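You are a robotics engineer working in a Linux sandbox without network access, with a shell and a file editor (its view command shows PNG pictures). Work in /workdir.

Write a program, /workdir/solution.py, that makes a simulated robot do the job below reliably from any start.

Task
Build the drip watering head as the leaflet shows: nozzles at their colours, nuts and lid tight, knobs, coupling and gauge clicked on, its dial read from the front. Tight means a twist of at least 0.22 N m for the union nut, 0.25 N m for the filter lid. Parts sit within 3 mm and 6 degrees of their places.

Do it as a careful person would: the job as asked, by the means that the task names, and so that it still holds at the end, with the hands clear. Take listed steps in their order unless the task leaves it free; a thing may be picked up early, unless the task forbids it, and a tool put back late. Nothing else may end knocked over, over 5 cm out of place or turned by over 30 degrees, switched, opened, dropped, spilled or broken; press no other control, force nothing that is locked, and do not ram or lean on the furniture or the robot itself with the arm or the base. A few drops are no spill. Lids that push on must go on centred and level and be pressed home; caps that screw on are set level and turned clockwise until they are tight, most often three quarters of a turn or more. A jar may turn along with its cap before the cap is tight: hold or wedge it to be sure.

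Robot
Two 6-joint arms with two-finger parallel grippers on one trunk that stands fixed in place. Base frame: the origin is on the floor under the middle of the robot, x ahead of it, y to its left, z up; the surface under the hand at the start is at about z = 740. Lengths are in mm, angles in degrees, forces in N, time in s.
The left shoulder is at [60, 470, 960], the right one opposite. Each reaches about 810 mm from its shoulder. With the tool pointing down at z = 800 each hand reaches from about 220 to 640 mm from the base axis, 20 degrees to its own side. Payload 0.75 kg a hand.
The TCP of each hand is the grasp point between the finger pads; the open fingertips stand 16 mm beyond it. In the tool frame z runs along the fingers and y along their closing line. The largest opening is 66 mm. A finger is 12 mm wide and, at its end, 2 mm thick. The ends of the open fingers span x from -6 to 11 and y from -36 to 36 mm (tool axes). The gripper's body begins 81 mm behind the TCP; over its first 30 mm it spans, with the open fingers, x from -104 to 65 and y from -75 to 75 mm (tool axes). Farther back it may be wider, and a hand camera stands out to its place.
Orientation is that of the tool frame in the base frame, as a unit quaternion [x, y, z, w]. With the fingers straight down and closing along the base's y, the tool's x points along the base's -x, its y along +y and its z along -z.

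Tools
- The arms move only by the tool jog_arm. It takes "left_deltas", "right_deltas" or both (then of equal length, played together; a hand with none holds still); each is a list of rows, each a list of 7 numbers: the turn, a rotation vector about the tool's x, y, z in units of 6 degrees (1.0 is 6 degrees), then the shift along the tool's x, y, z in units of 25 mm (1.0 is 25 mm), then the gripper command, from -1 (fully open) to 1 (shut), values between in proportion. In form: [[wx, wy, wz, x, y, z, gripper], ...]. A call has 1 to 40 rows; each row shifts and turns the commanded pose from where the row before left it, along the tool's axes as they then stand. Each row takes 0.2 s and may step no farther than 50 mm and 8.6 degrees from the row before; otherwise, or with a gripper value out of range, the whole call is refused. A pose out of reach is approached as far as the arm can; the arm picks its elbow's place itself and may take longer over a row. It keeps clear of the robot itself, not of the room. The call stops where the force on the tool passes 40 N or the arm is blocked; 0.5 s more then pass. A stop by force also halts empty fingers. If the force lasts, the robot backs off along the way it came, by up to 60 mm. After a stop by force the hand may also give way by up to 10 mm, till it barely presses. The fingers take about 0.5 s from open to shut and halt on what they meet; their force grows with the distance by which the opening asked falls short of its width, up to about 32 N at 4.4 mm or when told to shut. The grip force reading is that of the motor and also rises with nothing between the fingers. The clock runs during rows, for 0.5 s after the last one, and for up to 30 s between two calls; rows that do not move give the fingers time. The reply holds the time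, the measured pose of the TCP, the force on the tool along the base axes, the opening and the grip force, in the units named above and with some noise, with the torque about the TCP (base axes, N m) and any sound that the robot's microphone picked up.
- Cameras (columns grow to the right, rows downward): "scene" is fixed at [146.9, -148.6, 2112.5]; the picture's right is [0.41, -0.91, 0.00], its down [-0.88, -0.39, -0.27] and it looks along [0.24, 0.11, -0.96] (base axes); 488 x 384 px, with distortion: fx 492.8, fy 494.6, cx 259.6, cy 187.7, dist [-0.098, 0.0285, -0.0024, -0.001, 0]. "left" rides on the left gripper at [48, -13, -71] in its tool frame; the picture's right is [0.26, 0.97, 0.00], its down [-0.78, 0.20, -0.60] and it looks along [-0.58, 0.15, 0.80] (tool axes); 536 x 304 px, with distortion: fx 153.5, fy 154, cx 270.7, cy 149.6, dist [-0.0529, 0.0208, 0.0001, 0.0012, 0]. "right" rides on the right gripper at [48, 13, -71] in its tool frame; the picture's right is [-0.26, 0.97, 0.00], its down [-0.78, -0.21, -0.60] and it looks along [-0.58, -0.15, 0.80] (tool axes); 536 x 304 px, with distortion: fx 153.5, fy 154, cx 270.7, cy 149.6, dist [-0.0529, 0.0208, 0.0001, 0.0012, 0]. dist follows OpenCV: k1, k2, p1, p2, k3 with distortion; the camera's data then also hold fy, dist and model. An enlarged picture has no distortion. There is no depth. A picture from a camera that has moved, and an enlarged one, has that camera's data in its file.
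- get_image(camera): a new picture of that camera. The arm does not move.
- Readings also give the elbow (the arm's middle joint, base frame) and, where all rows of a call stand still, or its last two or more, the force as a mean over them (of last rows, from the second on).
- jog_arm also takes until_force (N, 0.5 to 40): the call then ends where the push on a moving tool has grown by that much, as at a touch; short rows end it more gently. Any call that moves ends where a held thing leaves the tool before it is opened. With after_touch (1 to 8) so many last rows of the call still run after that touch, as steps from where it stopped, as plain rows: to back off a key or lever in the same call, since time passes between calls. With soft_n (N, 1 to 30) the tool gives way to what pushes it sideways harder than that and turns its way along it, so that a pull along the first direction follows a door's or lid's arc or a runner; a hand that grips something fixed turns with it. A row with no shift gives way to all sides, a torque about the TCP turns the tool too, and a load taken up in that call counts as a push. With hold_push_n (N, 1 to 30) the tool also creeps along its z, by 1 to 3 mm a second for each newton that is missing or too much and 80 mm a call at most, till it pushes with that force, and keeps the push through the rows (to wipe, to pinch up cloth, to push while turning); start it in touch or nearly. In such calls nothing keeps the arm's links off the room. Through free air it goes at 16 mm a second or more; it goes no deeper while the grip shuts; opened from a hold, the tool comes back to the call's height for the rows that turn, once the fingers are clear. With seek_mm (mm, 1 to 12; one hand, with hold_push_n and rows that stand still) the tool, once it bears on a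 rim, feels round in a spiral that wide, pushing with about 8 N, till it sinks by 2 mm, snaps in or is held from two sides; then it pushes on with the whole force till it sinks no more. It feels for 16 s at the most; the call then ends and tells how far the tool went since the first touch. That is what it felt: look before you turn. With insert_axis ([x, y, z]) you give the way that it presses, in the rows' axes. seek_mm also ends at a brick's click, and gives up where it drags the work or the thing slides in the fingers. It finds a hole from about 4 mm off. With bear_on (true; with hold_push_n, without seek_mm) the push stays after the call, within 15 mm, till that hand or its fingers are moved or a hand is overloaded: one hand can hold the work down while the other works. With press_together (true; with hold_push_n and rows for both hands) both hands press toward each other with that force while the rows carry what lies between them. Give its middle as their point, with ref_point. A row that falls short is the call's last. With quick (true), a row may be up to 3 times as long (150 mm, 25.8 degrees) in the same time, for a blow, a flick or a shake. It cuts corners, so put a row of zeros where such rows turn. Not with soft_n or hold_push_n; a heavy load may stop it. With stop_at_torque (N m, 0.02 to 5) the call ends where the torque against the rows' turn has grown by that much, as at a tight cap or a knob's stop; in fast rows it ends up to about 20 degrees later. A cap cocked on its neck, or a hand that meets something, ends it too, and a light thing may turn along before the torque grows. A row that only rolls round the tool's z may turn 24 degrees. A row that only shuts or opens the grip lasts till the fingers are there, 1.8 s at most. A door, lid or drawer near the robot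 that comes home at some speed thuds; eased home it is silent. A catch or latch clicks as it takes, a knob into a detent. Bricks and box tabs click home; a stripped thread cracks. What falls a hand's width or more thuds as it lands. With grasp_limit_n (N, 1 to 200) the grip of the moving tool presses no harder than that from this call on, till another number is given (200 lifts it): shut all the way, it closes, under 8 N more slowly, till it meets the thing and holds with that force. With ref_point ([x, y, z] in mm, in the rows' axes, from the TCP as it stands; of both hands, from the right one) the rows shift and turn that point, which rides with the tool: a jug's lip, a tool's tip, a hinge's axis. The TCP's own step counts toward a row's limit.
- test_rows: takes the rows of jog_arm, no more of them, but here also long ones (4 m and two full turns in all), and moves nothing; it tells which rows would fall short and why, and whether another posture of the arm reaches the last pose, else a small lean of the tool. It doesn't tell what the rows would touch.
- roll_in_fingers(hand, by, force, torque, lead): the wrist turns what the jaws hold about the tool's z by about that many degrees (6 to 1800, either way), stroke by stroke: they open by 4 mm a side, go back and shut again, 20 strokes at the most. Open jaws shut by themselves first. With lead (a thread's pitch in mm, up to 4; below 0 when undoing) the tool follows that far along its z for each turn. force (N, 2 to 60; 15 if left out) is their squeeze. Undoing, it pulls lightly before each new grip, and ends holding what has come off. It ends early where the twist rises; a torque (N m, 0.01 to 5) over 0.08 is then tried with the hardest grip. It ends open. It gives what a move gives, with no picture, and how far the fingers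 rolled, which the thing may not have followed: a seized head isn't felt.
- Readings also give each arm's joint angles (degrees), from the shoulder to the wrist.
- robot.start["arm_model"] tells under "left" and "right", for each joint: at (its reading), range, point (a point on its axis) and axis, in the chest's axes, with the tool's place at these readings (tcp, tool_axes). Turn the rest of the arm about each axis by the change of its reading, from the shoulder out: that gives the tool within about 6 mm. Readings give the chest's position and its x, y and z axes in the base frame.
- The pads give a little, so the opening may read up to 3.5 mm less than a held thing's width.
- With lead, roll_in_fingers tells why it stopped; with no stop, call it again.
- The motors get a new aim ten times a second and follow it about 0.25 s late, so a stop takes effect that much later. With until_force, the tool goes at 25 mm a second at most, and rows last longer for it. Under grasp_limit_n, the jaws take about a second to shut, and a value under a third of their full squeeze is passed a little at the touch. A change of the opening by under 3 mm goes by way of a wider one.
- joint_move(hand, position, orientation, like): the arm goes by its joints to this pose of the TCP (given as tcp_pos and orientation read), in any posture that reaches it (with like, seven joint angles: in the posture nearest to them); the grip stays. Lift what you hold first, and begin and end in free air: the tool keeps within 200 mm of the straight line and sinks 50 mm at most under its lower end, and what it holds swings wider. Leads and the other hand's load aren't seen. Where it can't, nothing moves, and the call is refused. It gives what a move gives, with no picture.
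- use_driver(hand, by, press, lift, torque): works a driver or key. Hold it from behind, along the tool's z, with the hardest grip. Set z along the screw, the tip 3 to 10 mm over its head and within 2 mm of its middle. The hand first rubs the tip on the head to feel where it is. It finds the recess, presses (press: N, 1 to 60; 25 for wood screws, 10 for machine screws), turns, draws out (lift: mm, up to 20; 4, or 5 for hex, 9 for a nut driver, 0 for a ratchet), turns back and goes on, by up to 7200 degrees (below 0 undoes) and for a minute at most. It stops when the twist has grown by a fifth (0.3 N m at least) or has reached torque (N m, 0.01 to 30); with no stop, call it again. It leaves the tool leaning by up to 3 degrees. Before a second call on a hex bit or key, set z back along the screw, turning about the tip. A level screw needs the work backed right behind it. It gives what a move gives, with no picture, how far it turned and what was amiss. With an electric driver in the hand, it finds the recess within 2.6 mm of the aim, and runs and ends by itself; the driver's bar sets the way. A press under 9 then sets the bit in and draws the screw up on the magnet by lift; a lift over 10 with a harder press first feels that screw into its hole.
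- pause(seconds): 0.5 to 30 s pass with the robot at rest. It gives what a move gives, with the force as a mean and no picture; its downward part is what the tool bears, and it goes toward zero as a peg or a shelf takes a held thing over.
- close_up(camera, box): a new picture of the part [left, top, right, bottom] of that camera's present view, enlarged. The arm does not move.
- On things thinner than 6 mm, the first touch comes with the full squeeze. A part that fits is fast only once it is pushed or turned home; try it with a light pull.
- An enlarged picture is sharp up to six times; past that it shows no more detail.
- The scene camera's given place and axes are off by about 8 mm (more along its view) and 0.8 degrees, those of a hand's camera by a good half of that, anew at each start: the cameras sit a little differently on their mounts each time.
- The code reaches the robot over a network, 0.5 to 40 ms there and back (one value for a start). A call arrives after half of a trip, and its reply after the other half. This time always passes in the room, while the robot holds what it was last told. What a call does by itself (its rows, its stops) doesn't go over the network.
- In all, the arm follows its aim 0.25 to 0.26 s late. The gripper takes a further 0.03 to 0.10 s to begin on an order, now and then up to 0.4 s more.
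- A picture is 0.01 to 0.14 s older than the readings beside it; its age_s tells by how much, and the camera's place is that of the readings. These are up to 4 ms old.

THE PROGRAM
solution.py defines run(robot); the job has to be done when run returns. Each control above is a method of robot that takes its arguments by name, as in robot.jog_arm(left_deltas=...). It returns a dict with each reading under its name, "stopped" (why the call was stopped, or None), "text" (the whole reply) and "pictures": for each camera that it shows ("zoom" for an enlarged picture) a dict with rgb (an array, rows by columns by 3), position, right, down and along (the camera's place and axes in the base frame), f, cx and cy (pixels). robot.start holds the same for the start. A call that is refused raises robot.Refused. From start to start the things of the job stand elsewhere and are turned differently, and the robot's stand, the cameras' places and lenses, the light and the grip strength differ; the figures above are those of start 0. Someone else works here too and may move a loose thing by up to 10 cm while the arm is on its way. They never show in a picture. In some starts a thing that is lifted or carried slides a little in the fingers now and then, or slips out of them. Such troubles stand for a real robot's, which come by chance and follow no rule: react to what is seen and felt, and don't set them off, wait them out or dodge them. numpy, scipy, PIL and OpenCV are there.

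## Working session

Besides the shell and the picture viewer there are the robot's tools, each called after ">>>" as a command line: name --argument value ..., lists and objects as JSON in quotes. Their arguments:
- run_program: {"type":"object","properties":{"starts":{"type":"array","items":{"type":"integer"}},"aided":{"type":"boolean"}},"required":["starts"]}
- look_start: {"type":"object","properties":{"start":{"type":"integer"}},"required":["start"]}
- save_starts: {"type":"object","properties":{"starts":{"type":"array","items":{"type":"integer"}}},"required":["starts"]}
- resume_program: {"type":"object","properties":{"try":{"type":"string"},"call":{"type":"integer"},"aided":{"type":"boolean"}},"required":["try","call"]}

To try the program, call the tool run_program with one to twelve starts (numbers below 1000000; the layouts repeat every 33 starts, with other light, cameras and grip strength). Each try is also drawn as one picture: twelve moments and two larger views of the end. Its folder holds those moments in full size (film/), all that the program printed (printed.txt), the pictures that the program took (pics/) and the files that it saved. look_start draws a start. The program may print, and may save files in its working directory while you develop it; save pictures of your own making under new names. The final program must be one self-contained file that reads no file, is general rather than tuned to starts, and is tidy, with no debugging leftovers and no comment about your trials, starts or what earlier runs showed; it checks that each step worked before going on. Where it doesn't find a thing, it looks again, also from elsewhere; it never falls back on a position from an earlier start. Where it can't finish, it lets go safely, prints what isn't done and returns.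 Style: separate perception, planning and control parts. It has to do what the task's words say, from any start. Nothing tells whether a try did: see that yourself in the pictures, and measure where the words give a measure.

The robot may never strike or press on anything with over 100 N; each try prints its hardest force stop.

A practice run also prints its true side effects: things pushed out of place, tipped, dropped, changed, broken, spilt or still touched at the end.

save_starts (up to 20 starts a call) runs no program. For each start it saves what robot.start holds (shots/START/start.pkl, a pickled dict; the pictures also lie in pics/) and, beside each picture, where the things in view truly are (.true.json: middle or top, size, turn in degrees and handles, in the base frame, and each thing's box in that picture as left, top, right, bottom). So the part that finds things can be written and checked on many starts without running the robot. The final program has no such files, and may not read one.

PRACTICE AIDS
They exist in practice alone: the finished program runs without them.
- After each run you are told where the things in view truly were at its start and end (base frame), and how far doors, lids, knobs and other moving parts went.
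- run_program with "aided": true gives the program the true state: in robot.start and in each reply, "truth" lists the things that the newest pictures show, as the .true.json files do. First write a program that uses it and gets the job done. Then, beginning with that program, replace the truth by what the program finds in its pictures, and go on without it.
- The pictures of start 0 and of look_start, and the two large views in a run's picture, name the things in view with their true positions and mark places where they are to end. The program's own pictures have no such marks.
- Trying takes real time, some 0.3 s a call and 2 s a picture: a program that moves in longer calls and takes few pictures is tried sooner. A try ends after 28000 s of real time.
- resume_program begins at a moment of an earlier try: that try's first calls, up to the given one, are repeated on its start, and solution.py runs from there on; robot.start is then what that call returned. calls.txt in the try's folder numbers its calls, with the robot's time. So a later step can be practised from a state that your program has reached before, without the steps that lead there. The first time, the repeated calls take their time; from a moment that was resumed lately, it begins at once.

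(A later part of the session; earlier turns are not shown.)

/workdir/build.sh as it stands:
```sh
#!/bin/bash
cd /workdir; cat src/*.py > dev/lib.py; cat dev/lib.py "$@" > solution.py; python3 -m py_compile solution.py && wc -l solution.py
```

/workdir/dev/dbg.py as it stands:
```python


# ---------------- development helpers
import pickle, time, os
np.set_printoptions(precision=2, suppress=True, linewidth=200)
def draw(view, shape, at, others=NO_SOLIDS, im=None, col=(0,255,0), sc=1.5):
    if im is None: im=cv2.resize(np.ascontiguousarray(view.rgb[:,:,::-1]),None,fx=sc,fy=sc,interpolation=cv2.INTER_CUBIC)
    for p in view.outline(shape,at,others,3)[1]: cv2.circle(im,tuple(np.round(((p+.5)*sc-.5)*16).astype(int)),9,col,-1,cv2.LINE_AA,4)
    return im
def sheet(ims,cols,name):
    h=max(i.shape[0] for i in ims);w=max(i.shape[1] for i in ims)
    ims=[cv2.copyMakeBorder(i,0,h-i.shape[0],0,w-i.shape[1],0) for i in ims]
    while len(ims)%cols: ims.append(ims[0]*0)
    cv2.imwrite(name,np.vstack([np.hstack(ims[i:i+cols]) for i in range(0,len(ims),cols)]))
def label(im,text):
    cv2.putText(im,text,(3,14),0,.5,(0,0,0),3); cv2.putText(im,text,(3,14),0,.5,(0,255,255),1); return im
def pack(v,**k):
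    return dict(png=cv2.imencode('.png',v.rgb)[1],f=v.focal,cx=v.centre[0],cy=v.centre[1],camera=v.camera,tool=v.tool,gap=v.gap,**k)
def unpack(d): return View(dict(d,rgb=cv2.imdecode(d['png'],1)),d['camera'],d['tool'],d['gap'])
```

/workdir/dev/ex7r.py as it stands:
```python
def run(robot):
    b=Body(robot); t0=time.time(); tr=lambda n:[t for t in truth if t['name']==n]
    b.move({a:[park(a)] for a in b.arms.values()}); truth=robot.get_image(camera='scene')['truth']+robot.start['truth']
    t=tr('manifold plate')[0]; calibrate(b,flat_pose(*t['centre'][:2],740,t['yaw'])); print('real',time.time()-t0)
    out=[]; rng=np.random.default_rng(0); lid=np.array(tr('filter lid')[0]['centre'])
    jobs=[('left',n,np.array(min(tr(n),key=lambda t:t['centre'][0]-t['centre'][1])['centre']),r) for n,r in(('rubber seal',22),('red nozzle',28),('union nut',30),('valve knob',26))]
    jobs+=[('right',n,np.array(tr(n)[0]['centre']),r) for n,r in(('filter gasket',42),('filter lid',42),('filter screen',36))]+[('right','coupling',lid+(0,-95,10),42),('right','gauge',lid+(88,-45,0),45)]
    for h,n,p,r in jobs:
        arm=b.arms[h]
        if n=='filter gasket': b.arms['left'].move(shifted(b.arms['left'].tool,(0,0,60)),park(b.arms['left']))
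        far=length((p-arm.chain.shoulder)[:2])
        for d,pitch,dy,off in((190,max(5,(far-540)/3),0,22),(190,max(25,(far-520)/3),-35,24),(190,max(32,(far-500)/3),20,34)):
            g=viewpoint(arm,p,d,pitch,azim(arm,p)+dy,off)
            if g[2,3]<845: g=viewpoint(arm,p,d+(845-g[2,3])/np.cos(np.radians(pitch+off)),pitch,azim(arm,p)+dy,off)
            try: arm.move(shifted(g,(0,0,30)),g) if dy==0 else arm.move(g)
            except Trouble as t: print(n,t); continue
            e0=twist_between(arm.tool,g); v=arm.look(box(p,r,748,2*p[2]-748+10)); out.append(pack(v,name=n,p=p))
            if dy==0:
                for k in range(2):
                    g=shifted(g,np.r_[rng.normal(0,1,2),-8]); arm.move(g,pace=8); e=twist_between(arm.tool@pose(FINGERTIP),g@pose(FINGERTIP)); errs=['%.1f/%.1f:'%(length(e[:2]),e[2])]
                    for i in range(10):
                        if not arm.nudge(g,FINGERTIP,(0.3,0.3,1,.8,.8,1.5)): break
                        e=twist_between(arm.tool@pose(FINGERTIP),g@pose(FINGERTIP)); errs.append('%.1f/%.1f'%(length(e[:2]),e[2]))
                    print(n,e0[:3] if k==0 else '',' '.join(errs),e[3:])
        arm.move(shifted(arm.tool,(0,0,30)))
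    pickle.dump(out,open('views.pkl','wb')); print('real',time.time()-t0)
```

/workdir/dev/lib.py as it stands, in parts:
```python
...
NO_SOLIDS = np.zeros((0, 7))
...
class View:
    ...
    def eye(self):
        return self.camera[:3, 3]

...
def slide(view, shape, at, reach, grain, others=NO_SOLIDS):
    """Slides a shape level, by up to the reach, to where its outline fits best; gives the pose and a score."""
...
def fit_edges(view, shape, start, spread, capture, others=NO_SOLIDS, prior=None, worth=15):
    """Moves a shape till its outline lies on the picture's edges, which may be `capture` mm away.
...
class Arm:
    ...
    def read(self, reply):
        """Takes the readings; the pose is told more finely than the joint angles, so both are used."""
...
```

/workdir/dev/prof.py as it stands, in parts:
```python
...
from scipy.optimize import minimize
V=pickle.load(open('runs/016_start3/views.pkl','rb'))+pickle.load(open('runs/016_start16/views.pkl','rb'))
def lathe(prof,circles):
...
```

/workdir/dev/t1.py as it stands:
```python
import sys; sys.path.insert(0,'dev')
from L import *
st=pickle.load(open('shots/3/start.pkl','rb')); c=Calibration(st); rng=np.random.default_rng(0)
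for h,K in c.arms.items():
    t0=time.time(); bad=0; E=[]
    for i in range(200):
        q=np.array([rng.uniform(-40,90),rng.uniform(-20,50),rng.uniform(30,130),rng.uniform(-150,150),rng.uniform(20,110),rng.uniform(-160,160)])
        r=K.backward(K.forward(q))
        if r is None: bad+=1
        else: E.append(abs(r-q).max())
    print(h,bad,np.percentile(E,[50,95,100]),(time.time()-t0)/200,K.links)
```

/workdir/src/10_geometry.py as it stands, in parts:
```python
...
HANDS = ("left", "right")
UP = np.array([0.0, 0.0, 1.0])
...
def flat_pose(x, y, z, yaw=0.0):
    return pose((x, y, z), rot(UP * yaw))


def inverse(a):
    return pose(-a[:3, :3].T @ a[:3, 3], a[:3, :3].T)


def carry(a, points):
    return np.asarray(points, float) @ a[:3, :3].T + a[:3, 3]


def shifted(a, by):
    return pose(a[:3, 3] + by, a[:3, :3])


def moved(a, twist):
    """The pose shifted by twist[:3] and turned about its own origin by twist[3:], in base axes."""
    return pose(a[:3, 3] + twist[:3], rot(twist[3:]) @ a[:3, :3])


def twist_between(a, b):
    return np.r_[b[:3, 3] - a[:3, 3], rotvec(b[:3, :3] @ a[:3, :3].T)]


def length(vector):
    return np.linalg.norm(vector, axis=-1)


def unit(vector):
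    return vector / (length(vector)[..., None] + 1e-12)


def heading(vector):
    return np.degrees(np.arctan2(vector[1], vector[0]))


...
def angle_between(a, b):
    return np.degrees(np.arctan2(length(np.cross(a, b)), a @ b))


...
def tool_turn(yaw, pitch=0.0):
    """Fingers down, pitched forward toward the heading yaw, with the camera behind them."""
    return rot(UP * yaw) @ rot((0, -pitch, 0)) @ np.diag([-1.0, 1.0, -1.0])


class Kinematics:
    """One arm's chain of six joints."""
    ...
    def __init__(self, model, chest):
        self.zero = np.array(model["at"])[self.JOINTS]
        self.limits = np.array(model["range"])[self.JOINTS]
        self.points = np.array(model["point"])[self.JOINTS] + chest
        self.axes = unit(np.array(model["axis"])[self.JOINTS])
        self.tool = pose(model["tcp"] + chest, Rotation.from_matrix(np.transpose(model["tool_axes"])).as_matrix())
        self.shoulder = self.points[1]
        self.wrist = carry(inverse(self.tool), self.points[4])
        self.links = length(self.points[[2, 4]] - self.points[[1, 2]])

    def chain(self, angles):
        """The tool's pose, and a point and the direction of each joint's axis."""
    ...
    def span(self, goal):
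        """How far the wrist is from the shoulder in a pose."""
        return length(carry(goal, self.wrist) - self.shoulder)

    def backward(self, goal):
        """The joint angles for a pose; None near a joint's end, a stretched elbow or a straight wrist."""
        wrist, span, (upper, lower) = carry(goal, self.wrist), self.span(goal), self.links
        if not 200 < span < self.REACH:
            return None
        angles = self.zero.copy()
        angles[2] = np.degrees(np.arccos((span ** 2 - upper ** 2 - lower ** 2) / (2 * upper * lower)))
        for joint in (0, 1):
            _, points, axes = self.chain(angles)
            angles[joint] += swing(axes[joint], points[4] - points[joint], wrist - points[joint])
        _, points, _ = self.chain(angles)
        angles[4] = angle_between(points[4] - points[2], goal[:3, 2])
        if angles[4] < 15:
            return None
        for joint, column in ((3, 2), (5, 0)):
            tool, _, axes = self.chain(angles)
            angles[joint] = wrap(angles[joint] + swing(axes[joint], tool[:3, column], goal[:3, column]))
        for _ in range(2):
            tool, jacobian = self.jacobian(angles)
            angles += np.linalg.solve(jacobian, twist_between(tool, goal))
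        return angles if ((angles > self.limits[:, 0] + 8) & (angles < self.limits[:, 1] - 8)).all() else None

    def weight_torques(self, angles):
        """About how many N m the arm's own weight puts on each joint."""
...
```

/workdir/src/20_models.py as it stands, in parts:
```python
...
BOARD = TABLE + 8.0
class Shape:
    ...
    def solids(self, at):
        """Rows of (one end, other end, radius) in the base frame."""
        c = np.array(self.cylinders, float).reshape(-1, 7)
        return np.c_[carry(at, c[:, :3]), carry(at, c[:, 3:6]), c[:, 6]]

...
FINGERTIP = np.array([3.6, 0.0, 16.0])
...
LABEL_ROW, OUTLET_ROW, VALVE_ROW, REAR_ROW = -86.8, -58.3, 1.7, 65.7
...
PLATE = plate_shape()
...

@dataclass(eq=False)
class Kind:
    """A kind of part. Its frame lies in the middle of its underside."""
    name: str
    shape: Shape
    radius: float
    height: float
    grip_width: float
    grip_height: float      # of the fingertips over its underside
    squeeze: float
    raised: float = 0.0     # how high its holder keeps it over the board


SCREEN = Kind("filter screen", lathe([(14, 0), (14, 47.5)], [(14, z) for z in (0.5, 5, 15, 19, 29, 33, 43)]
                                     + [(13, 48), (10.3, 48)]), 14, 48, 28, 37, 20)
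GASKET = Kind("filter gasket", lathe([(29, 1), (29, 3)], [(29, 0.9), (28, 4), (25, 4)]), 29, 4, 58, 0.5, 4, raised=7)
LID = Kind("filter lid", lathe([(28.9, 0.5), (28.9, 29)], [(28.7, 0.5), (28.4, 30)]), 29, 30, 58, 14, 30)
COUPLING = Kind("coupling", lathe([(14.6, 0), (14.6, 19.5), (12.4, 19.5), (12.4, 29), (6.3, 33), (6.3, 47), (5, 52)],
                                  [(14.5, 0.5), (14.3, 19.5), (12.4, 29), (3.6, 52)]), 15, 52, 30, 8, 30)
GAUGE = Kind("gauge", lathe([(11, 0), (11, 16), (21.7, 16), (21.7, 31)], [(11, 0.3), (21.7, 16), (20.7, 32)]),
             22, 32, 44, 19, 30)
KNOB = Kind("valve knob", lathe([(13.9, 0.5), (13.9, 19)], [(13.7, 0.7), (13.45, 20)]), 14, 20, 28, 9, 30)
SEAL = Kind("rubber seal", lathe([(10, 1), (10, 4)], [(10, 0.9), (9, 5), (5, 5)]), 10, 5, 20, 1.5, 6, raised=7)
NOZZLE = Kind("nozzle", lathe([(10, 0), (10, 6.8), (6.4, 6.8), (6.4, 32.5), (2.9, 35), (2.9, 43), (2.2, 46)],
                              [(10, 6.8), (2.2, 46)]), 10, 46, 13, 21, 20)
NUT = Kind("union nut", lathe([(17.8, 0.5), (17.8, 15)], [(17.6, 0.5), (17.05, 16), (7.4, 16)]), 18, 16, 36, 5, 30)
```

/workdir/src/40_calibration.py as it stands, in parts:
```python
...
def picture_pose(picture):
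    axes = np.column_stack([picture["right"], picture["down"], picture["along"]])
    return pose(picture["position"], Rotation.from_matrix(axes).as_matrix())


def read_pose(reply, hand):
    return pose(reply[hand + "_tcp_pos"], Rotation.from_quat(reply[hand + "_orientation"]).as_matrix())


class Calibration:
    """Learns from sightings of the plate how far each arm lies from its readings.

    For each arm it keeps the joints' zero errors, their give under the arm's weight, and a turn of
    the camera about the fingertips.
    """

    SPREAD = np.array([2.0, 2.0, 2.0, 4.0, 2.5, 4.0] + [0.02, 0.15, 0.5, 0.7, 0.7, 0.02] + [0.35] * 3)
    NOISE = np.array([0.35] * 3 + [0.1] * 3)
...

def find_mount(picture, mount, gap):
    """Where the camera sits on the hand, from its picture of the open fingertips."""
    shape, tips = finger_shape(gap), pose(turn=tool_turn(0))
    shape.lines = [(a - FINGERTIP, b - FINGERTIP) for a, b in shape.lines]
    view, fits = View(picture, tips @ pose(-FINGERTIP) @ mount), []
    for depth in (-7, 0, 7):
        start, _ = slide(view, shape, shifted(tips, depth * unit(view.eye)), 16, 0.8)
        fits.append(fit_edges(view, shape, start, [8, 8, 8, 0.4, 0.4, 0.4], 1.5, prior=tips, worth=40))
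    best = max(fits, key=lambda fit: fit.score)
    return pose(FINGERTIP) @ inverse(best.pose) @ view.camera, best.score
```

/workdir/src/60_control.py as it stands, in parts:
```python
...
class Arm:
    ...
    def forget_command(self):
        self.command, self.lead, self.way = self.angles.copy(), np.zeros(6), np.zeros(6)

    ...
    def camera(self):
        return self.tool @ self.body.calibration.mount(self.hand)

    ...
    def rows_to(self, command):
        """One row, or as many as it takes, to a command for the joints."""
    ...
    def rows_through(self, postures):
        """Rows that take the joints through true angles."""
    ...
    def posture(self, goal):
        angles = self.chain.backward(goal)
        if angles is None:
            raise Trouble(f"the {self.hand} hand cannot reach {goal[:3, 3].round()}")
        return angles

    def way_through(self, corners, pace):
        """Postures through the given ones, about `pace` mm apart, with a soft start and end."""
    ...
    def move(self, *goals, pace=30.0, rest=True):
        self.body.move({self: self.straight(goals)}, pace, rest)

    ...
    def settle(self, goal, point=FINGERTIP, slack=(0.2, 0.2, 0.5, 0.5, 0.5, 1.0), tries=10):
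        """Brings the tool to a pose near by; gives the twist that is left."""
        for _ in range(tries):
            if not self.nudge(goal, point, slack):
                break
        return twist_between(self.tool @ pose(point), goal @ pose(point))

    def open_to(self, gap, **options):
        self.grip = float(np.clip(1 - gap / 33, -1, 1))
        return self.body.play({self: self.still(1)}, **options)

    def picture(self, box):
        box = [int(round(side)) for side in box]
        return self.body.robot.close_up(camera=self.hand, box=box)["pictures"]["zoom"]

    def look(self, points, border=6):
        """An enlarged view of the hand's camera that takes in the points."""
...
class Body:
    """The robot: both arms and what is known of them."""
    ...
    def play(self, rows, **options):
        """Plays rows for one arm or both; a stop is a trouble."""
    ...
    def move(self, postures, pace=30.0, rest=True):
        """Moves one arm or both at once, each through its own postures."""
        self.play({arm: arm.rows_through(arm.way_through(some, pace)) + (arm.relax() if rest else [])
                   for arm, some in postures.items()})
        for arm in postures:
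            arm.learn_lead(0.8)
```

```bash
cd /workdir; python3 - <<'EOF'
s=open('src/10_geometry.py').read()
s=s.replace('''        angles[2] = np.degrees(np.arccos((span ** 2 - upper ** 2 - lower ** 2) / (2 * upper * lower)))
''','''        angles[2] += np.degrees(np.arccos((span ** 2 - upper ** 2 - lower ** 2) / (2 * upper * lower))) - self.bend
''')
s=s.replace('''        self.links = length(self.points[[2, 4]] - self.points[[1, 2]])
''','''        links = self.points[[2, 4]] - self.points[[1, 2]]
        self.links, self.bend = length(links), angle_between(*links)
''')
s=s.replace('''        for _ in range(2):
            tool, jacobian = self.jacobian(angles)
            angles += np.linalg.solve(jacobian, twist_between(tool, goal))
''','''        tool, jacobian = self.jacobian(angles)
        angles += np.linalg.solve(jacobian, twist_between(tool, goal))
''')
open('src/10_geometry.py','w').write(s)
EOF
./build.sh; cat dev/lib.py dev/dbg.py > dev/L.py; OMP_NUM_THREADS=1 python3 dev/t1.py; ls runs/011_start3/film
```

```text
786 solution.py
left 7 [0. 0. 0.] 0.0009773612022399903 [305.9  300.01]
right 14 [0. 0. 0.] 0.0010246050357818604 [305.83 300.05]
00_0s.png
01_6s.png
02_18s.png
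03_19s.png
04_22s.png
05_27s.png
06_28s.png
07_32s.png
08_34s.png
09_36s.png
10_44s.png
11_44s.png
```

View /workdir/runs/011_start3/film.png

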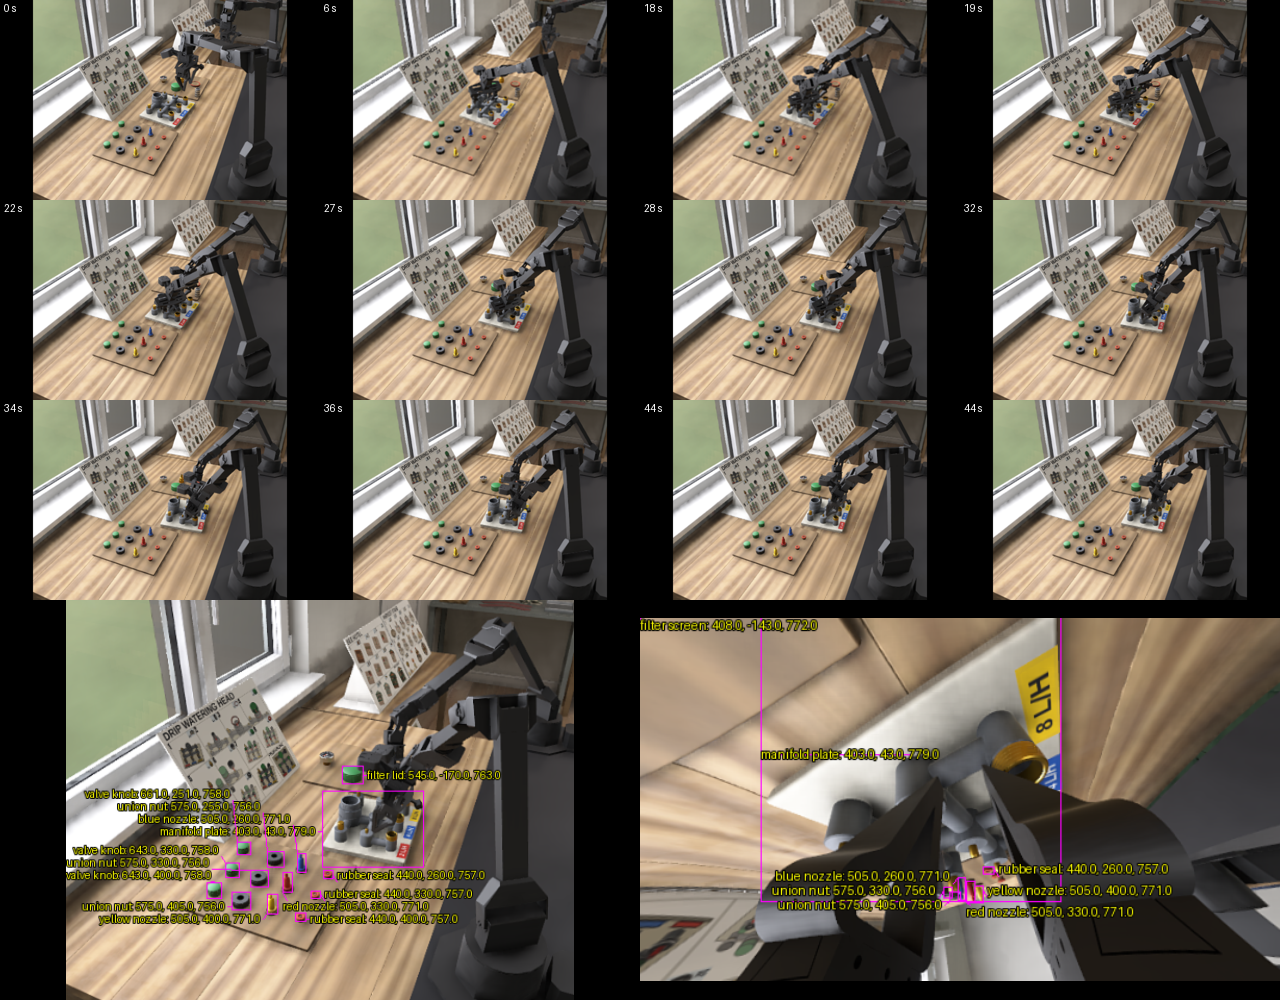

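```bash
cd /workdir; python3 - <<'EOF'
s=open('src/40_calibration.py').read()
a=s.index('class Calibration:'); b=s.index('def find_mount(')
s=s[:a]+'''@dataclass(eq=False)
class Mark:
    """A thing that stands still at a known height while it is looked at."""
    x: float
    y: float
    z: float
    yaw: float = 0.0

    @property
    def pose(self):
        return flat_pose(self.x, self.y, self.z, self.yaw)


class Calibration:
    """Learns from sightings of marks how far each arm lies from its readings.

    For each arm it keeps the joints' zero errors, their give under the arm's weight, and a turn of
    the camera about the fingertips.
    """

    SPREAD = np.array([2.0, 2.0, 2.0, 4.0, 2.5, 4.0] + [0.02, 0.15, 0.5, 0.7, 0.7, 0.02] + [0.35] * 3)
    PLATE_NOISE = np.array([0.35] * 3 + [0.1] * 3)
    PART_NOISE = np.array([1.2] * 3 + [1e6] * 3)

    def __init__(self, start):
        chest = np.array(start["chest position"])
        self.arms = {h: Kinematics(start["arm_model"][h], chest) for h in HANDS}
        self.mounts = {h: inverse(read_pose(start, h)) @ picture_pose(start["pictures"][h]) for h in HANDS}
        self.errors = {h: np.zeros(len(self.SPREAD)) for h in HANDS}
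        self.sightings = {h: [] for h in HANDS}

    def joint_errors(self, hand, angles):
        return self.errors[hand][:6] + self.errors[hand][6:12] * self.arms[hand].weight_torques(angles)

    def mount(self, hand):
        return moved(pose(FINGERTIP), np.r_[0, 0, 0, self.errors[hand][12:]]) @ pose(-FINGERTIP) @ self.mounts[hand]

    def add_sighting(self, hand, angles, mark, seen, noise):
        """Takes in a mark's pose as the camera saw it. The first sightings and the latest ones are kept."""
        sightings = self.sightings[hand]
        sightings.append((angles, self.arms[hand].weight_torques(angles), mark, seen, noise))
        if len(sightings) > 24:
            del sightings[10]
        for _ in range(4):
            if self.refine() < 0.2:
                break

    def refine(self):
        """One step of robust least squares over all sightings; gives the step's size."""
        n = len(self.SPREAD)
        marks = list(dict.fromkeys(sighting[2] for hand in HANDS for sighting in self.sightings[hand]))
        stiffness = np.r_[np.tile(self.SPREAD ** -2, 2), np.full(3 * len(marks), 1e-4)]
        normal = np.diag(stiffness)
        pull = -stiffness * np.r_[self.errors["left"], self.errors["right"], np.zeros(3 * len(marks))]
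        for side, hand in enumerate(HANDS):
            errors, mount = self.errors[hand], self.mount(hand)
            for angles, torques, mark, seen, noise in self.sightings[hand]:
                local = mount @ seen
                point = FINGERTIP if noise is self.PLATE_NOISE else local[:3, 3]
                tool, joints = self.arms[hand].jacobian(angles + errors[:6] + errors[6:12] * torques, point)
                miss = twist_between(tool @ pose(point), mark.pose @ inverse(local) @ pose(point)) / noise
                jacobian, first = np.zeros((6, len(stiffness))), n * side
                jacobian[:, first:first + 12] = np.c_[joints, joints * torques]
                lever = tool[:3, :3] @ (point - FINGERTIP)
                jacobian[:, first + 12:first + n] = np.c_[np.radians(np.cross(tool[:3, :3].T, lever)), tool[:3, :3].T].T
                first = 2 * n + 3 * marks.index(mark)
                jacobian[:2, first:first + 2] = -np.eye(2)
                jacobian[:, first + 2] = -np.r_[np.radians(np.cross(UP, carry(tool, point) - mark.pose[:3, 3])), UP]
                jacobian /= noise[:, None]
                trust = max(0.02, 1 / (1 + miss @ miss / 25))
                normal += trust * jacobian.T @ jacobian
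                pull += trust * jacobian.T @ miss
        step = np.linalg.solve(normal, pull)
        for side, hand in enumerate(HANDS):
            self.errors[hand] += step[side * n:side * n + n]
        for mark, (x, y, yaw) in zip(marks, step[2 * n:].reshape(-1, 3)):
            mark.x, mark.y, mark.yaw = mark.x + x, mark.y + y, mark.yaw + yaw
        return np.abs(step[:2 * n]).max()


'''+s[b:]
open('src/40_calibration.py','w').write(s)
s=open('src/60_control.py').read()
s=s.replace('''    def open_to(self, gap''','''    def sink(self, goal, point=FINGERTIP, within=0.4):
        """Lowers the tool into a pose in steps that grow smaller, so that it does not pass it."""
        for _ in range(8):
            above = carry(self.tool, point)[2] - carry(goal, point)[2]
            if above < within:
                break
            self.move(shifted(goal, UP * (min(0.3 * above, 2) if above > 1.5 else 0)), pace=5, rest=False)
        return twist_between(self.tool @ pose(point), goal @ pose(point))

    def give_for(self, force, point):
        """By how much the joints must be commanded on to push with a force at a point of the tool."""
        _, jacobian = self.chain.jacobian(self.true_angles, point)
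        return np.degrees(jacobian[:3]).T @ force / 1000 / self.STIFFNESS

    def open_to(self, gap''')
open('src/60_control.py','w').write(s)
EOF
cat > dev/ex9.py <<'EOF'
def azim(arm,p): return heading(np.asarray(p)-arm.chain.shoulder)
def viewpoint(arm,target,distance,pitch,yaw=None,off=10):
    R=tool_turn(azim(arm,target) if yaw is None else yaw,pitch); m=arm.body.calibration.mount(arm.hand)[:3,3]
    sight=unit(np.r_[-np.tan(np.radians(off))*unit(m[:2]),1]); return pose(np.asarray(target)-R@(m+distance*sight),R)
def box(c,r,z0,z1): return np.array([(c[0]+a*r,c[1]+b*r,z) for a,b in((1,0),(-1,0),(0,1),(0,-1),(.7,.7),(.7,-.7),(-.7,.7),(-.7,-.7)) for z in(z0,z1)])
def park(arm):
    s=np.sign(arm.chain.shoulder[1]); return pose((300,s*400,980),tool_turn(-s*15))
LOG=open('log.txt','w'); VIEWS=[]; IMS=[]
def say(*a): print(*a,file=LOG,flush=True)
def keep(v,tag,*things):
    im=cv2.resize(np.ascontiguousarray(v.rgb[:,:,::-1]),None,fx=1,fy=1)
    for shape,at,others in things: draw(v,shape,at,others,im,sc=1)
    IMS.append(label(im,tag)); VIEWS.append(pack(v,tag=tag,things=[t[1] for t in things])); cv2.imwrite('v%03d.png'%len(IMS),im)
def sounds(r): return [l for l in r['text'].split('\n') if not l.startswith(('left_','right_','chest','time_s'))]
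class Test:
    def __init__(s,robot):
        s.b=Body(robot); s.c=s.b.calibration; s.placed=[]; s.robot=robot
        s.b.move({a:[a.posture(park(a))] for a in s.b.arms.values()})
        s.truth=robot.get_image(camera='scene')['truth']+robot.start['truth']
        t=s.tr('manifold plate')[0]; s.mark=Mark(*t['centre'][:2],740,t['yaw'])
    def tr(s,n): return [t for t in s.truth if t['name']==n]
    def others(s): return np.vstack([NO_SOLIDS]+[k.shape.solids(s.mark.pose@X) for k,X in s.placed])
    def calibrate(s,h):
        c=s.c; arm=s.b.arms[h]
        c.mounts[h],q=find_mount(arm.picture([170,80,370,200]),c.mounts[h],arm.gap)
        for i,(d,pitch,dy) in enumerate(((380,25,0),(300,20,-30),(280,30,25),(260,12,0))):
            p=s.mark.pose[:3,3]+(0,0,30)
            for more in (0,10,20):
                q=arm.chain.backward(viewpoint(arm,p,d,pitch+more,azim(arm,p)+dy,14+more))
                if q is not None: break
            if q is None: continue
            s.b.move({arm:[q]}); v=arm.look(box(p,130,755,800)); X=s.mark.pose
            if i<2: X=max((slide(v,PLATE,moved(X,np.r_[0,0,0,0,0,a]),50,2.5) for a in(-9,-6,-3,0,3,6,9)),key=lambda x:x[1])[0]
            f=fit_edges(v,PLATE,X,[30,30,20,5,5,8],7,worth=60); say(h,'%.2f'%f.score)
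            if f.score>.72: c.add_sighting(h,arm.angles,s.mark,inverse(v.camera)@f.pose,c.PLATE_NOISE)
    def travel(s,arm,goal,z=885):
        here=arm.tool; up=shifted(here,UP*max(0,z-here[2,3])); over=shifted(goal,UP*max(0,z-goal[2,3]))
        def easy(g):
            for back in range(0,100,5):
                q=arm.chain.backward(shifted(g,-back*unit((g[:3,3]-arm.chain.shoulder)*(1,1,0))))
                if q is not None: return q
        s.b.move({arm:[easy(shifted(here,UP*20)),easy(up),easy(over),easy(shifted(goal,UP*20)),arm.posture(goal)]})
    def hold_for(s,kind,pitch,xg=3.6):
        R=tool_turn(0,pitch); return inverse(pose(UP*kind.grip_height-R@(xg,0,16),R))
    def least_pitch(s,arm,kind,points):
        for pitch in range(0,46,2):
            H=inverse(s.hold_for(kind,pitch))
            if all(arm.chain.span(flat_pose(*p,azim(arm,p))@H)<584 for p in points): return pitch
    def see(s,arm,kind,X,reach,tag,mark=None):
        v=arm.look(box(X[:3,3],kind.radius+reach,X[2,3],X[2,3]+kind.height))
        Y=slide(v,kind.shape,X,reach,.7)[0] if reach>4 else X
        f=fit_edges(v,kind.shape,Y,[8,8,6,.3,.3,.01],2); keep(v,'%s %.2f'%(tag,f.score),(kind.shape,f.pose,NO_SOLIDS))
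        say(tag,'%.2f'%f.score,f.points,(f.pose-X)[:3,3]); seen=inverse(v.camera)@f.pose
        if mark is not None and f.score>.7: s.c.add_sighting(arm.hand,arm.angles,mark,seen,s.c.PART_NOISE)
        return pose((arm.camera@seen)[:3,3],X[:3,:3])
    def see_held(s,arm,kind,hold,tag,v=None):
        X=arm.tool@hold; v=v or arm.look(box(X[:3,3],kind.radius+4,X[2,3],X[2,3]+kind.height))
        f=fit_edges(v,kind.shape,X,[3,3,3,4,4,.01],2,worth=30); new=inverse(v.tool)@f.pose
        keep(v,'%s %.2f'%(tag,f.score),(kind.shape,f.pose,NO_SOLIDS)); say(tag,'%.2f'%f.score,f.points,'change(tool)',twist_between(hold,new),'gap',arm.gap,arm.squeeze); return new
    def pick(s,arm,kind,p,pitch,xg=3.6):
        X=flat_pose(*p,azim(arm,p)); hold=s.hold_for(kind,pitch,xg); H=inverse(hold); clear=kind.height-kind.grip_height; mark=Mark(*p)
        say('=== pick',kind.name,p,'pitch',pitch); arm.grip=1-min(66,kind.grip_width+20)/33
        s.travel(arm,shifted(X@H,UP*(clear+40))); X=s.see(arm,kind,X,22,kind.name+' far',mark)
        arm.move(shifted(X@H,UP*(clear+8)),pace=15); X=s.see(arm,kind,X,4,'near',mark)
        say('settle',arm.settle(shifted(X@H,UP*(clear+7)),slack=(.6,.6,2,1,1,2),tries=4))
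        say('sink',arm.sink(X@H)); X=s.see(arm,kind,X,3,'at'); say('true miss',twist_between(arm.tool,X@H))
        hold=inverse(arm.tool)@X; hold[1,3]=0
        r=arm.open_to(0,grasp_limit_n=kind.squeeze); say('closed',arm.gap,arm.squeeze,sounds(r),twist_between(arm.tool,X@H)); r=s.b.call('pause',seconds=.5); say(arm.gap,arm.squeeze)
        arm.move(shifted(arm.tool,UP*25),pace=6); return s.see_held(arm,kind,hold,'held')
    def see_plate(s,arm,tag,target,held=None,r=45):
        v=arm.look(box(target,r,target[2]-25,target[2]+5)); o=s.others()
        if held: o=np.vstack([o,held[0].shape.solids(arm.tool@held[1])])
        f=fit_edges(v,PLATE,s.mark.pose,[4,4,3,.5,.5,1],2.5,o,worth=60); keep(v,'%s %.2f'%(tag,f.score),(PLATE,f.pose,o))
        say(tag,'%.2f'%f.score,f.points,carry(f.pose@inverse(s.mark.pose),target)-target,twist_between(s.mark.pose,f.pose)[3:]); seen=inverse(v.camera)@f.pose
        if f.score>.65: s.c.add_sighting(arm.hand,arm.angles,s.mark,seen,s.c.PLATE_NOISE)
        return arm.camera@seen
    def over(s,arm,kind,hold,rim,yaw=None):
        """held part to 2 mm over the rim (plate frame point)"""
        p=carry(s.mark.pose,rim); yaw=azim(arm,p) if yaw is None else yaw
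        at=lambda P,h:flat_pose(*(carry(P,rim)+UP*h),yaw)@inverse(hold)
        s.travel(arm,at(s.mark.pose,25),z=max(885,at(s.mark.pose,25)[2,3]+35)); P=s.see_plate(arm,'plate far',p,(kind,hold),70); hold=s.see_held(arm,kind,hold,'held2')
        arm.move(at(P,5),pace=10); P=s.see_plate(arm,'plate near',p,(kind,hold))
        say('settle',arm.settle(at(P,4),hold[:3,3],slack=(.4,.4,1.5,1,1,2),tries=6))
        return hold,flat_pose(*carry(P,rim),yaw)
    def state(s,arm,hold,R,tag,r=None):
        X=arm.tool@hold; say(tag,'part-rim',(X-R)[:3,3],'tilt %.1f'%angle_between(X[:3,2],UP),'F',arm.force,'gap %.1f %.0f'%(arm.gap,arm.squeeze),sounds(r) if r else '')
    def lower(s,arm,hold,R,depths):
        for d in depths:
            arm.body.play({arm:arm.rows_through(arm.way_through([arm.posture(shifted(R,-UP*d)@inverse(hold))],3))}); s.state(arm,hold,R,'cmd -%.1f'%d,s.b.last)
            if (arm.tool@hold)[2,3]-(R[2,3]-d)>3: return False
        return True
    def press(s,arm,hold,R,forces):
        c0=arm.command.copy(); g=arm.give_for(-UP,hold[:3,3])
        for F in forces:
            a=arm.command.copy(); r=s.b.play({arm:sum([arm.rows_to(a+(c0+g*F-a)*k/3) for k in(1,2,3)],[])}); s.state(arm,hold,R,'press %d'%F,r)
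    def leave(s,arm,kind,hold,R,by=12):
        X=arm.tool@hold; r=arm.open_to(min(66,kind.grip_width+by)); say('open',sounds(r)); arm.move(shifted(arm.tool,UP*(kind.height-kind.grip_height+25)),pace=10)
        return s.check(arm,kind,X)
    def check(s,arm,kind,X):
        P=s.see_plate(arm,'after',X[:3,3]+UP*10,(kind,inverse(arm.tool)@X),50); v=unpack(VIEWS[-1]); P0=VIEWS[-1]['things'][0]
        f=fit_edges(v,kind.shape,X,[3,3,6,5,5,.01],3,worth=30); L=inverse(P0)@f.pose; keep(v,'placed %.2f'%f.score,(kind.shape,f.pose,NO_SOLIDS))
        say('PLACED',kind.name,'%.2f'%f.score,L[:3,3],'tilt %.1f'%angle_between(L[:3,2],UP)); return L
    def finish(s): pickle.dump(VIEWS,open('views.pkl','wb')); s.robot.get_image(camera='scene')
_call=Body.call
def call(self,name,**k):
    self.last=_call(self,name,**k); return self.last
Body.call=call
EOF
cat > dev/ex9r.py <<'EOF'
def run(robot):
    T=Test(robot)
    try:
        left=T.mark.y>60
        if left:
            arm=T.b.arms['left']; T.calibrate('left'); near=lambda n,p:np.array(min(T.tr(n),key=lambda t:length(np.array(t['centre'][:2])-p))['centre'][:2])
            col=min((-78,78),key=lambda x:length(carry(T.mark.pose,(x,0,0))-arm.chain.shoulder))
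            for kind,n,p,rim,depths in((SEAL,'rubber seal',(440,310),(col,OUTLET_ROW,56.4),(-1,1,2.5)),(NOZZLE,'red nozzle',(505,380),(col,OUTLET_ROW,56.4),(-1,1,3,5,7,9,11)),
                                  (NUT,'union nut',(575,450),(col,OUTLET_ROW,97.5),(-1,8,16,24,32,38,41,44,47,50,53,56)),(KNOB,'valve knob',(643,450),(col,VALVE_ROW,58.1),(-1,1,3,5,7,9,11,13))):
                p=np.r_[near(n,p),BOARD+kind.raised]; pitch=T.least_pitch(arm,kind,[p,p+UP*50,carry(T.mark.pose,rim)])
                hold=T.pick(arm,kind,p,pitch,0 if kind is NUT else 3.6); hold,R=T.over(arm,kind,hold,rim); T.lower(arm,hold,R,depths)
                if kind is KNOB: T.press(arm,hold,R,(4,8,12,16,20,24,0))
                if kind is NUT:
                    for k in range(2):
                        r=T.b.call('roll_in_fingers',hand='left',by=360,force=15,torque=0.3,lead=2); say(r['text']); T.state(arm,hold,R,'rolled')
                    arm.forget_command()
                T.placed.append((kind,T.leave(arm,kind,hold,R)))
        else:
            arm=T.b.arms['right']; T.calibrate('right'); lid=np.array(T.tr('filter lid')[0]['centre'][:2])
            for kind,p,rim,depths in((SCREEN,T.tr('filter screen')[0]['centre'][:2],(0,REAR_ROW,78.4),(-1,8,16,24,28,32,34)),(GASKET,T.tr('filter gasket')[0]['centre'][:2],(0,REAR_ROW,78.4),(-1,1,3,6,10,14,16)),
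                                  (LID,lid,(0,REAR_ROW,78.4),(-1,1,3,5,7,9,11,13,15)),(COUPLING,lid+(0,-95),(-78,REAR_ROW,63.6),(-1,2,5,8,11,14,16,18,20))):
                p=np.r_[p,BOARD+kind.raised]; pitch=T.least_pitch(arm,kind,[p,p+UP*50,carry(T.mark.pose,rim)+UP*25])
                hold=T.pick(arm,kind,p,pitch,0 if kind is LID else 3.6); hold,R=T.over(arm,kind,hold,rim); T.lower(arm,hold,R,depths)
                if kind is COUPLING: T.press(arm,hold,R,(4,8,12,16,20,24,0))
                if kind is LID:
                    for k in range(2):
                        r=T.b.call('roll_in_fingers',hand='right',by=360,force=15,torque=0.33,lead=2); say(r['text']); T.state(arm,hold,R,'rolled')
                    arm.forget_command()
                T.placed.append((kind,T.leave(arm,kind,hold,R)))
    finally: T.finish()
EOF
./build.sh dev/dbg.py dev/ex9.py dev/ex9r.py
```

```text
972 solution.py
```

>>> run_program --starts '[11,25]' --aided true

```text
start 11: the program crashed; ended at 262 s after 97 calls; force stops 0; side effects: none; picture: runs/018_start11/film.png
truly, at the start (base frame, mm): manifold plate middle [394.0, 100.0, 779.0], turned -94.0 degrees; rubber seal middle [440.0, 455.0, 757.0], turned -91.0 degrees; red nozzle middle [504.0, 384.0, 771.0], turned -91.0 degrees; rubber seal middle [439.0, 385.0, 757.0], turned -91.0 degrees; blue nozzle middle [504.0, 314.0, 771.0], turned -91.0 degrees; rubber seal middle [439.0, 315.0, 757.0], turned -91.0 degrees; yellow nozzle middle [505.0, 454.0, 771.0], turned -91.0 degrees; filter screen middle [599.0, 183.0, 764.0], turned 169.0 degrees; filter gasket middle [430.0, -209.0, 757.0], turned -87.0 degrees; union nut middle [575.0, 459.0, 756.0], turned -91.0 degrees; valve knob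 middle [643.0, 453.0, 758.0], turned -91.0 degrees; union nut middle [574.0, 384.0, 756.0], turned -91.0 degrees; valve knob middle [650.0, 395.0, 758.0], turned -117.0 degrees; union nut middle [574.0, 309.0, 756.0], turned -91.0 degrees; valve knob middle [660.0, 308.0, 758.0], turned 141.0 degrees; filter lid middle [514.0, -114.0, 763.0], turned -87.0 degrees
truly, at the end (base frame, mm): manifold plate middle [394.0, 100.0, 779.0], turned -94.0 degrees; rubber seal middle [440.0, 455.0, 757.0], turned -91.0 degrees; red nozzle middle [341.0, 182.0, 814.0], turned -126.0 degrees; rubber seal middle [439.0, 385.0, 757.0], turned -91.0 degrees; blue nozzle middle [504.0, 314.0, 771.0], turned -91.0 degrees; rubber seal middle [340.0, 181.0, 788.0], turned -114.0 degrees; yellow nozzle middle [505.0, 454.0, 771.0], turned -91.0 degrees; filter screen middle [599.0, 183.0, 764.0], turned 169.0 degrees; filter gasket middle [430.0, -209.0, 757.0], turned -87.0 degrees; union nut middle [341.0, 182.0, 800.0], turned 147.0 degrees; valve knob middle [643.0, 453.0, 758.0], turned -91.0 degrees; union nut middle [574.0, 384.0, 756.0], turned -91.0 degrees; valve knob middle [649.0, 395.0, 758.0], turned -117.0 degrees; union nut middle [574.0, 309.0, 756.0], turned -91.0 degrees; valve knob middle [660.0, 308.0, 758.0], turned 141.0 degrees; filter lid middle [514.0, -114.0, 763.0], turned -87.0 degrees
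Traceback (most recent call last):
  File "solution.py", line 959, in run
    T.placed.append((kind,T.leave(arm,kind,hold,R)))
                          ~~~~~~~^^^^^^^^^^^^^^^^^
  File "solution.py", line 932, in leave
    X=arm.tool@hold; r=arm.open_to(min(66,kind.grip_width+by)); say('open',sounds(r)); arm.move(shifted(arm.tool,UP*(kind.height-kind.grip_height+25)),pace=10)
                                                                                       ~~~~~~~~^^^^^^^^^^^^^^^^^^^^^^^^^^^^^^^^^^^^^^^^^^^^^^^^^^^^^^^^^^^^^^^^
  File "solution.py", line 709, in move
    self.body.move({self: self.straight(goals)}, pace, rest)
                          ~~~~~~~~~~~~~^^^^^^^
  File "solution.py", line 694, in straight
    postures += [self.posture(moved(a, twist * k / count)) for k in range(1, count + 1)]
                 ~~~~~~~~~~~~^^^^^^^^^^^^^^^^^^^^^^^^^^^^^
  File "solution.py", line 672, in posture
    raise Trouble(f"the {self.hand} hand cannot reach {goal[:3, 3].round()}")
<run_path>.Trouble: the left hand cannot reach [341. 176. 796.]

start 25: the program crashed; ended at 75 s after 59 calls; force stops 0; side effects: none; picture: runs/018_start25/film.png
truly, at the start (base frame, mm): manifold plate middle [363.0, 45.0, 779.0], turned 98.0 degrees; rubber seal middle [440.0, 400.0, 757.0], turned -90.0 degrees; red nozzle middle [522.0, 347.0, 771.0], turned -162.0 degrees; rubber seal middle [440.0, 330.0, 757.0], turned -90.0 degrees; blue nozzle middle [521.0, 278.0, 771.0], turned 134.0 degrees; rubber seal middle [440.0, 260.0, 757.0], turned -90.0 degrees; yellow nozzle middle [505.0, 400.0, 771.0], turned -90.0 degrees; filter screen middle [643.0, -281.0, 772.0], turned 87.0 degrees; filter gasket middle [455.0, -260.0, 757.0], turned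 -90.0 degrees; union nut middle [591.0, 391.0, 756.0], turned 80.0 degrees; valve knob middle [643.0, 400.0, 758.0], turned -90.0 degrees; union nut middle [575.0, 330.0, 756.0], turned -90.0 degrees; valve knob middle [657.0, 332.0, 758.0], turned -40.0 degrees; union nut middle [575.0, 255.0, 756.0], turned -90.0 degrees; valve knob middle [643.0, 260.0, 758.0], turned -90.0 degrees; filter lid middle [545.0, -170.0, 763.0], turned -90.0 degrees
truly, at the end (base frame, mm): manifold plate middle [363.0, 45.0, 779.0], turned 98.0 degrees; rubber seal middle [440.0, 400.0, 757.0], turned -90.0 degrees; red nozzle middle [522.0, 347.0, 771.0], turned -162.0 degrees; rubber seal middle [440.0, 330.0, 757.0], turned -90.0 degrees; blue nozzle middle [521.0, 278.0, 771.0], turned 134.0 degrees; rubber seal middle [440.0, 260.0, 757.0], turned -90.0 degrees; yellow nozzle middle [505.0, 400.0, 771.0], turned -90.0 degrees; filter screen middle [297.0, 35.0, 806.0], turned 134.0 degrees; filter gasket middle [456.0, -260.0, 757.0], turned -89.0 degrees; union nut middle [591.0, 391.0, 756.0], turned 80.0 degrees; valve knob middle [643.0, 400.0, 758.0], turned -90.0 degrees; union nut middle [575.0, 330.0, 756.0], turned -90.0 degrees; valve knob middle [657.0, 332.0, 758.0], turned -40.0 degrees; union nut middle [575.0, 255.0, 756.0], turned -90.0 degrees; valve knob middle [643.0, 260.0, 758.0], turned -90.0 degrees; filter lid middle [545.0, -170.0, 763.0], turned -90.0 degrees
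Traceback (most recent call last):
  File "solution.py", line 965, in run
    hold=T.pick(arm,kind,p,pitch,0 if kind is LID else 3.6); hold,R=T.over(arm,kind,hold,rim); T.lower(arm,hold,R,depths)
  File "solution.py", line 904, in pick
    arm.move(shifted(arm.tool,UP*25),pace=6); return s.see_held(arm,kind,hold,'held')
    ~~~~~~~~^^^^^^^^^^^^^^^^^^^^^^^^^^^^^^^^
  File "solution.py", line 709, in move
    self.body.move({self: self.straight(goals)}, pace, rest)
    ~~~~~~~~~~~~~~^^^^^^^^^^^^^^^^^^^^^^^^^^^^^^^^^^^^^^^^^^
  File "solution.py", line 813, in move
    self.play({arm: arm.rows_through(arm.way_through(some, pace)) + (arm.relax() if rest else [])
    ~~~~~~~~~^^^^^^^^^^^^^^^^^^^^^^^^^^^^^^^^^^^^^^^^^^^^^^^^^^^^^^^^^^^^^^^^^^^^^^^^^^^^^^^^^^^^
  File "solution.py", line 808, in play
    raise Trouble(reply["stopped"])
<run_path>.Trouble: stopped in row 4 (right hand): the held thing left the tool; the commanded pose is now the measured one
```

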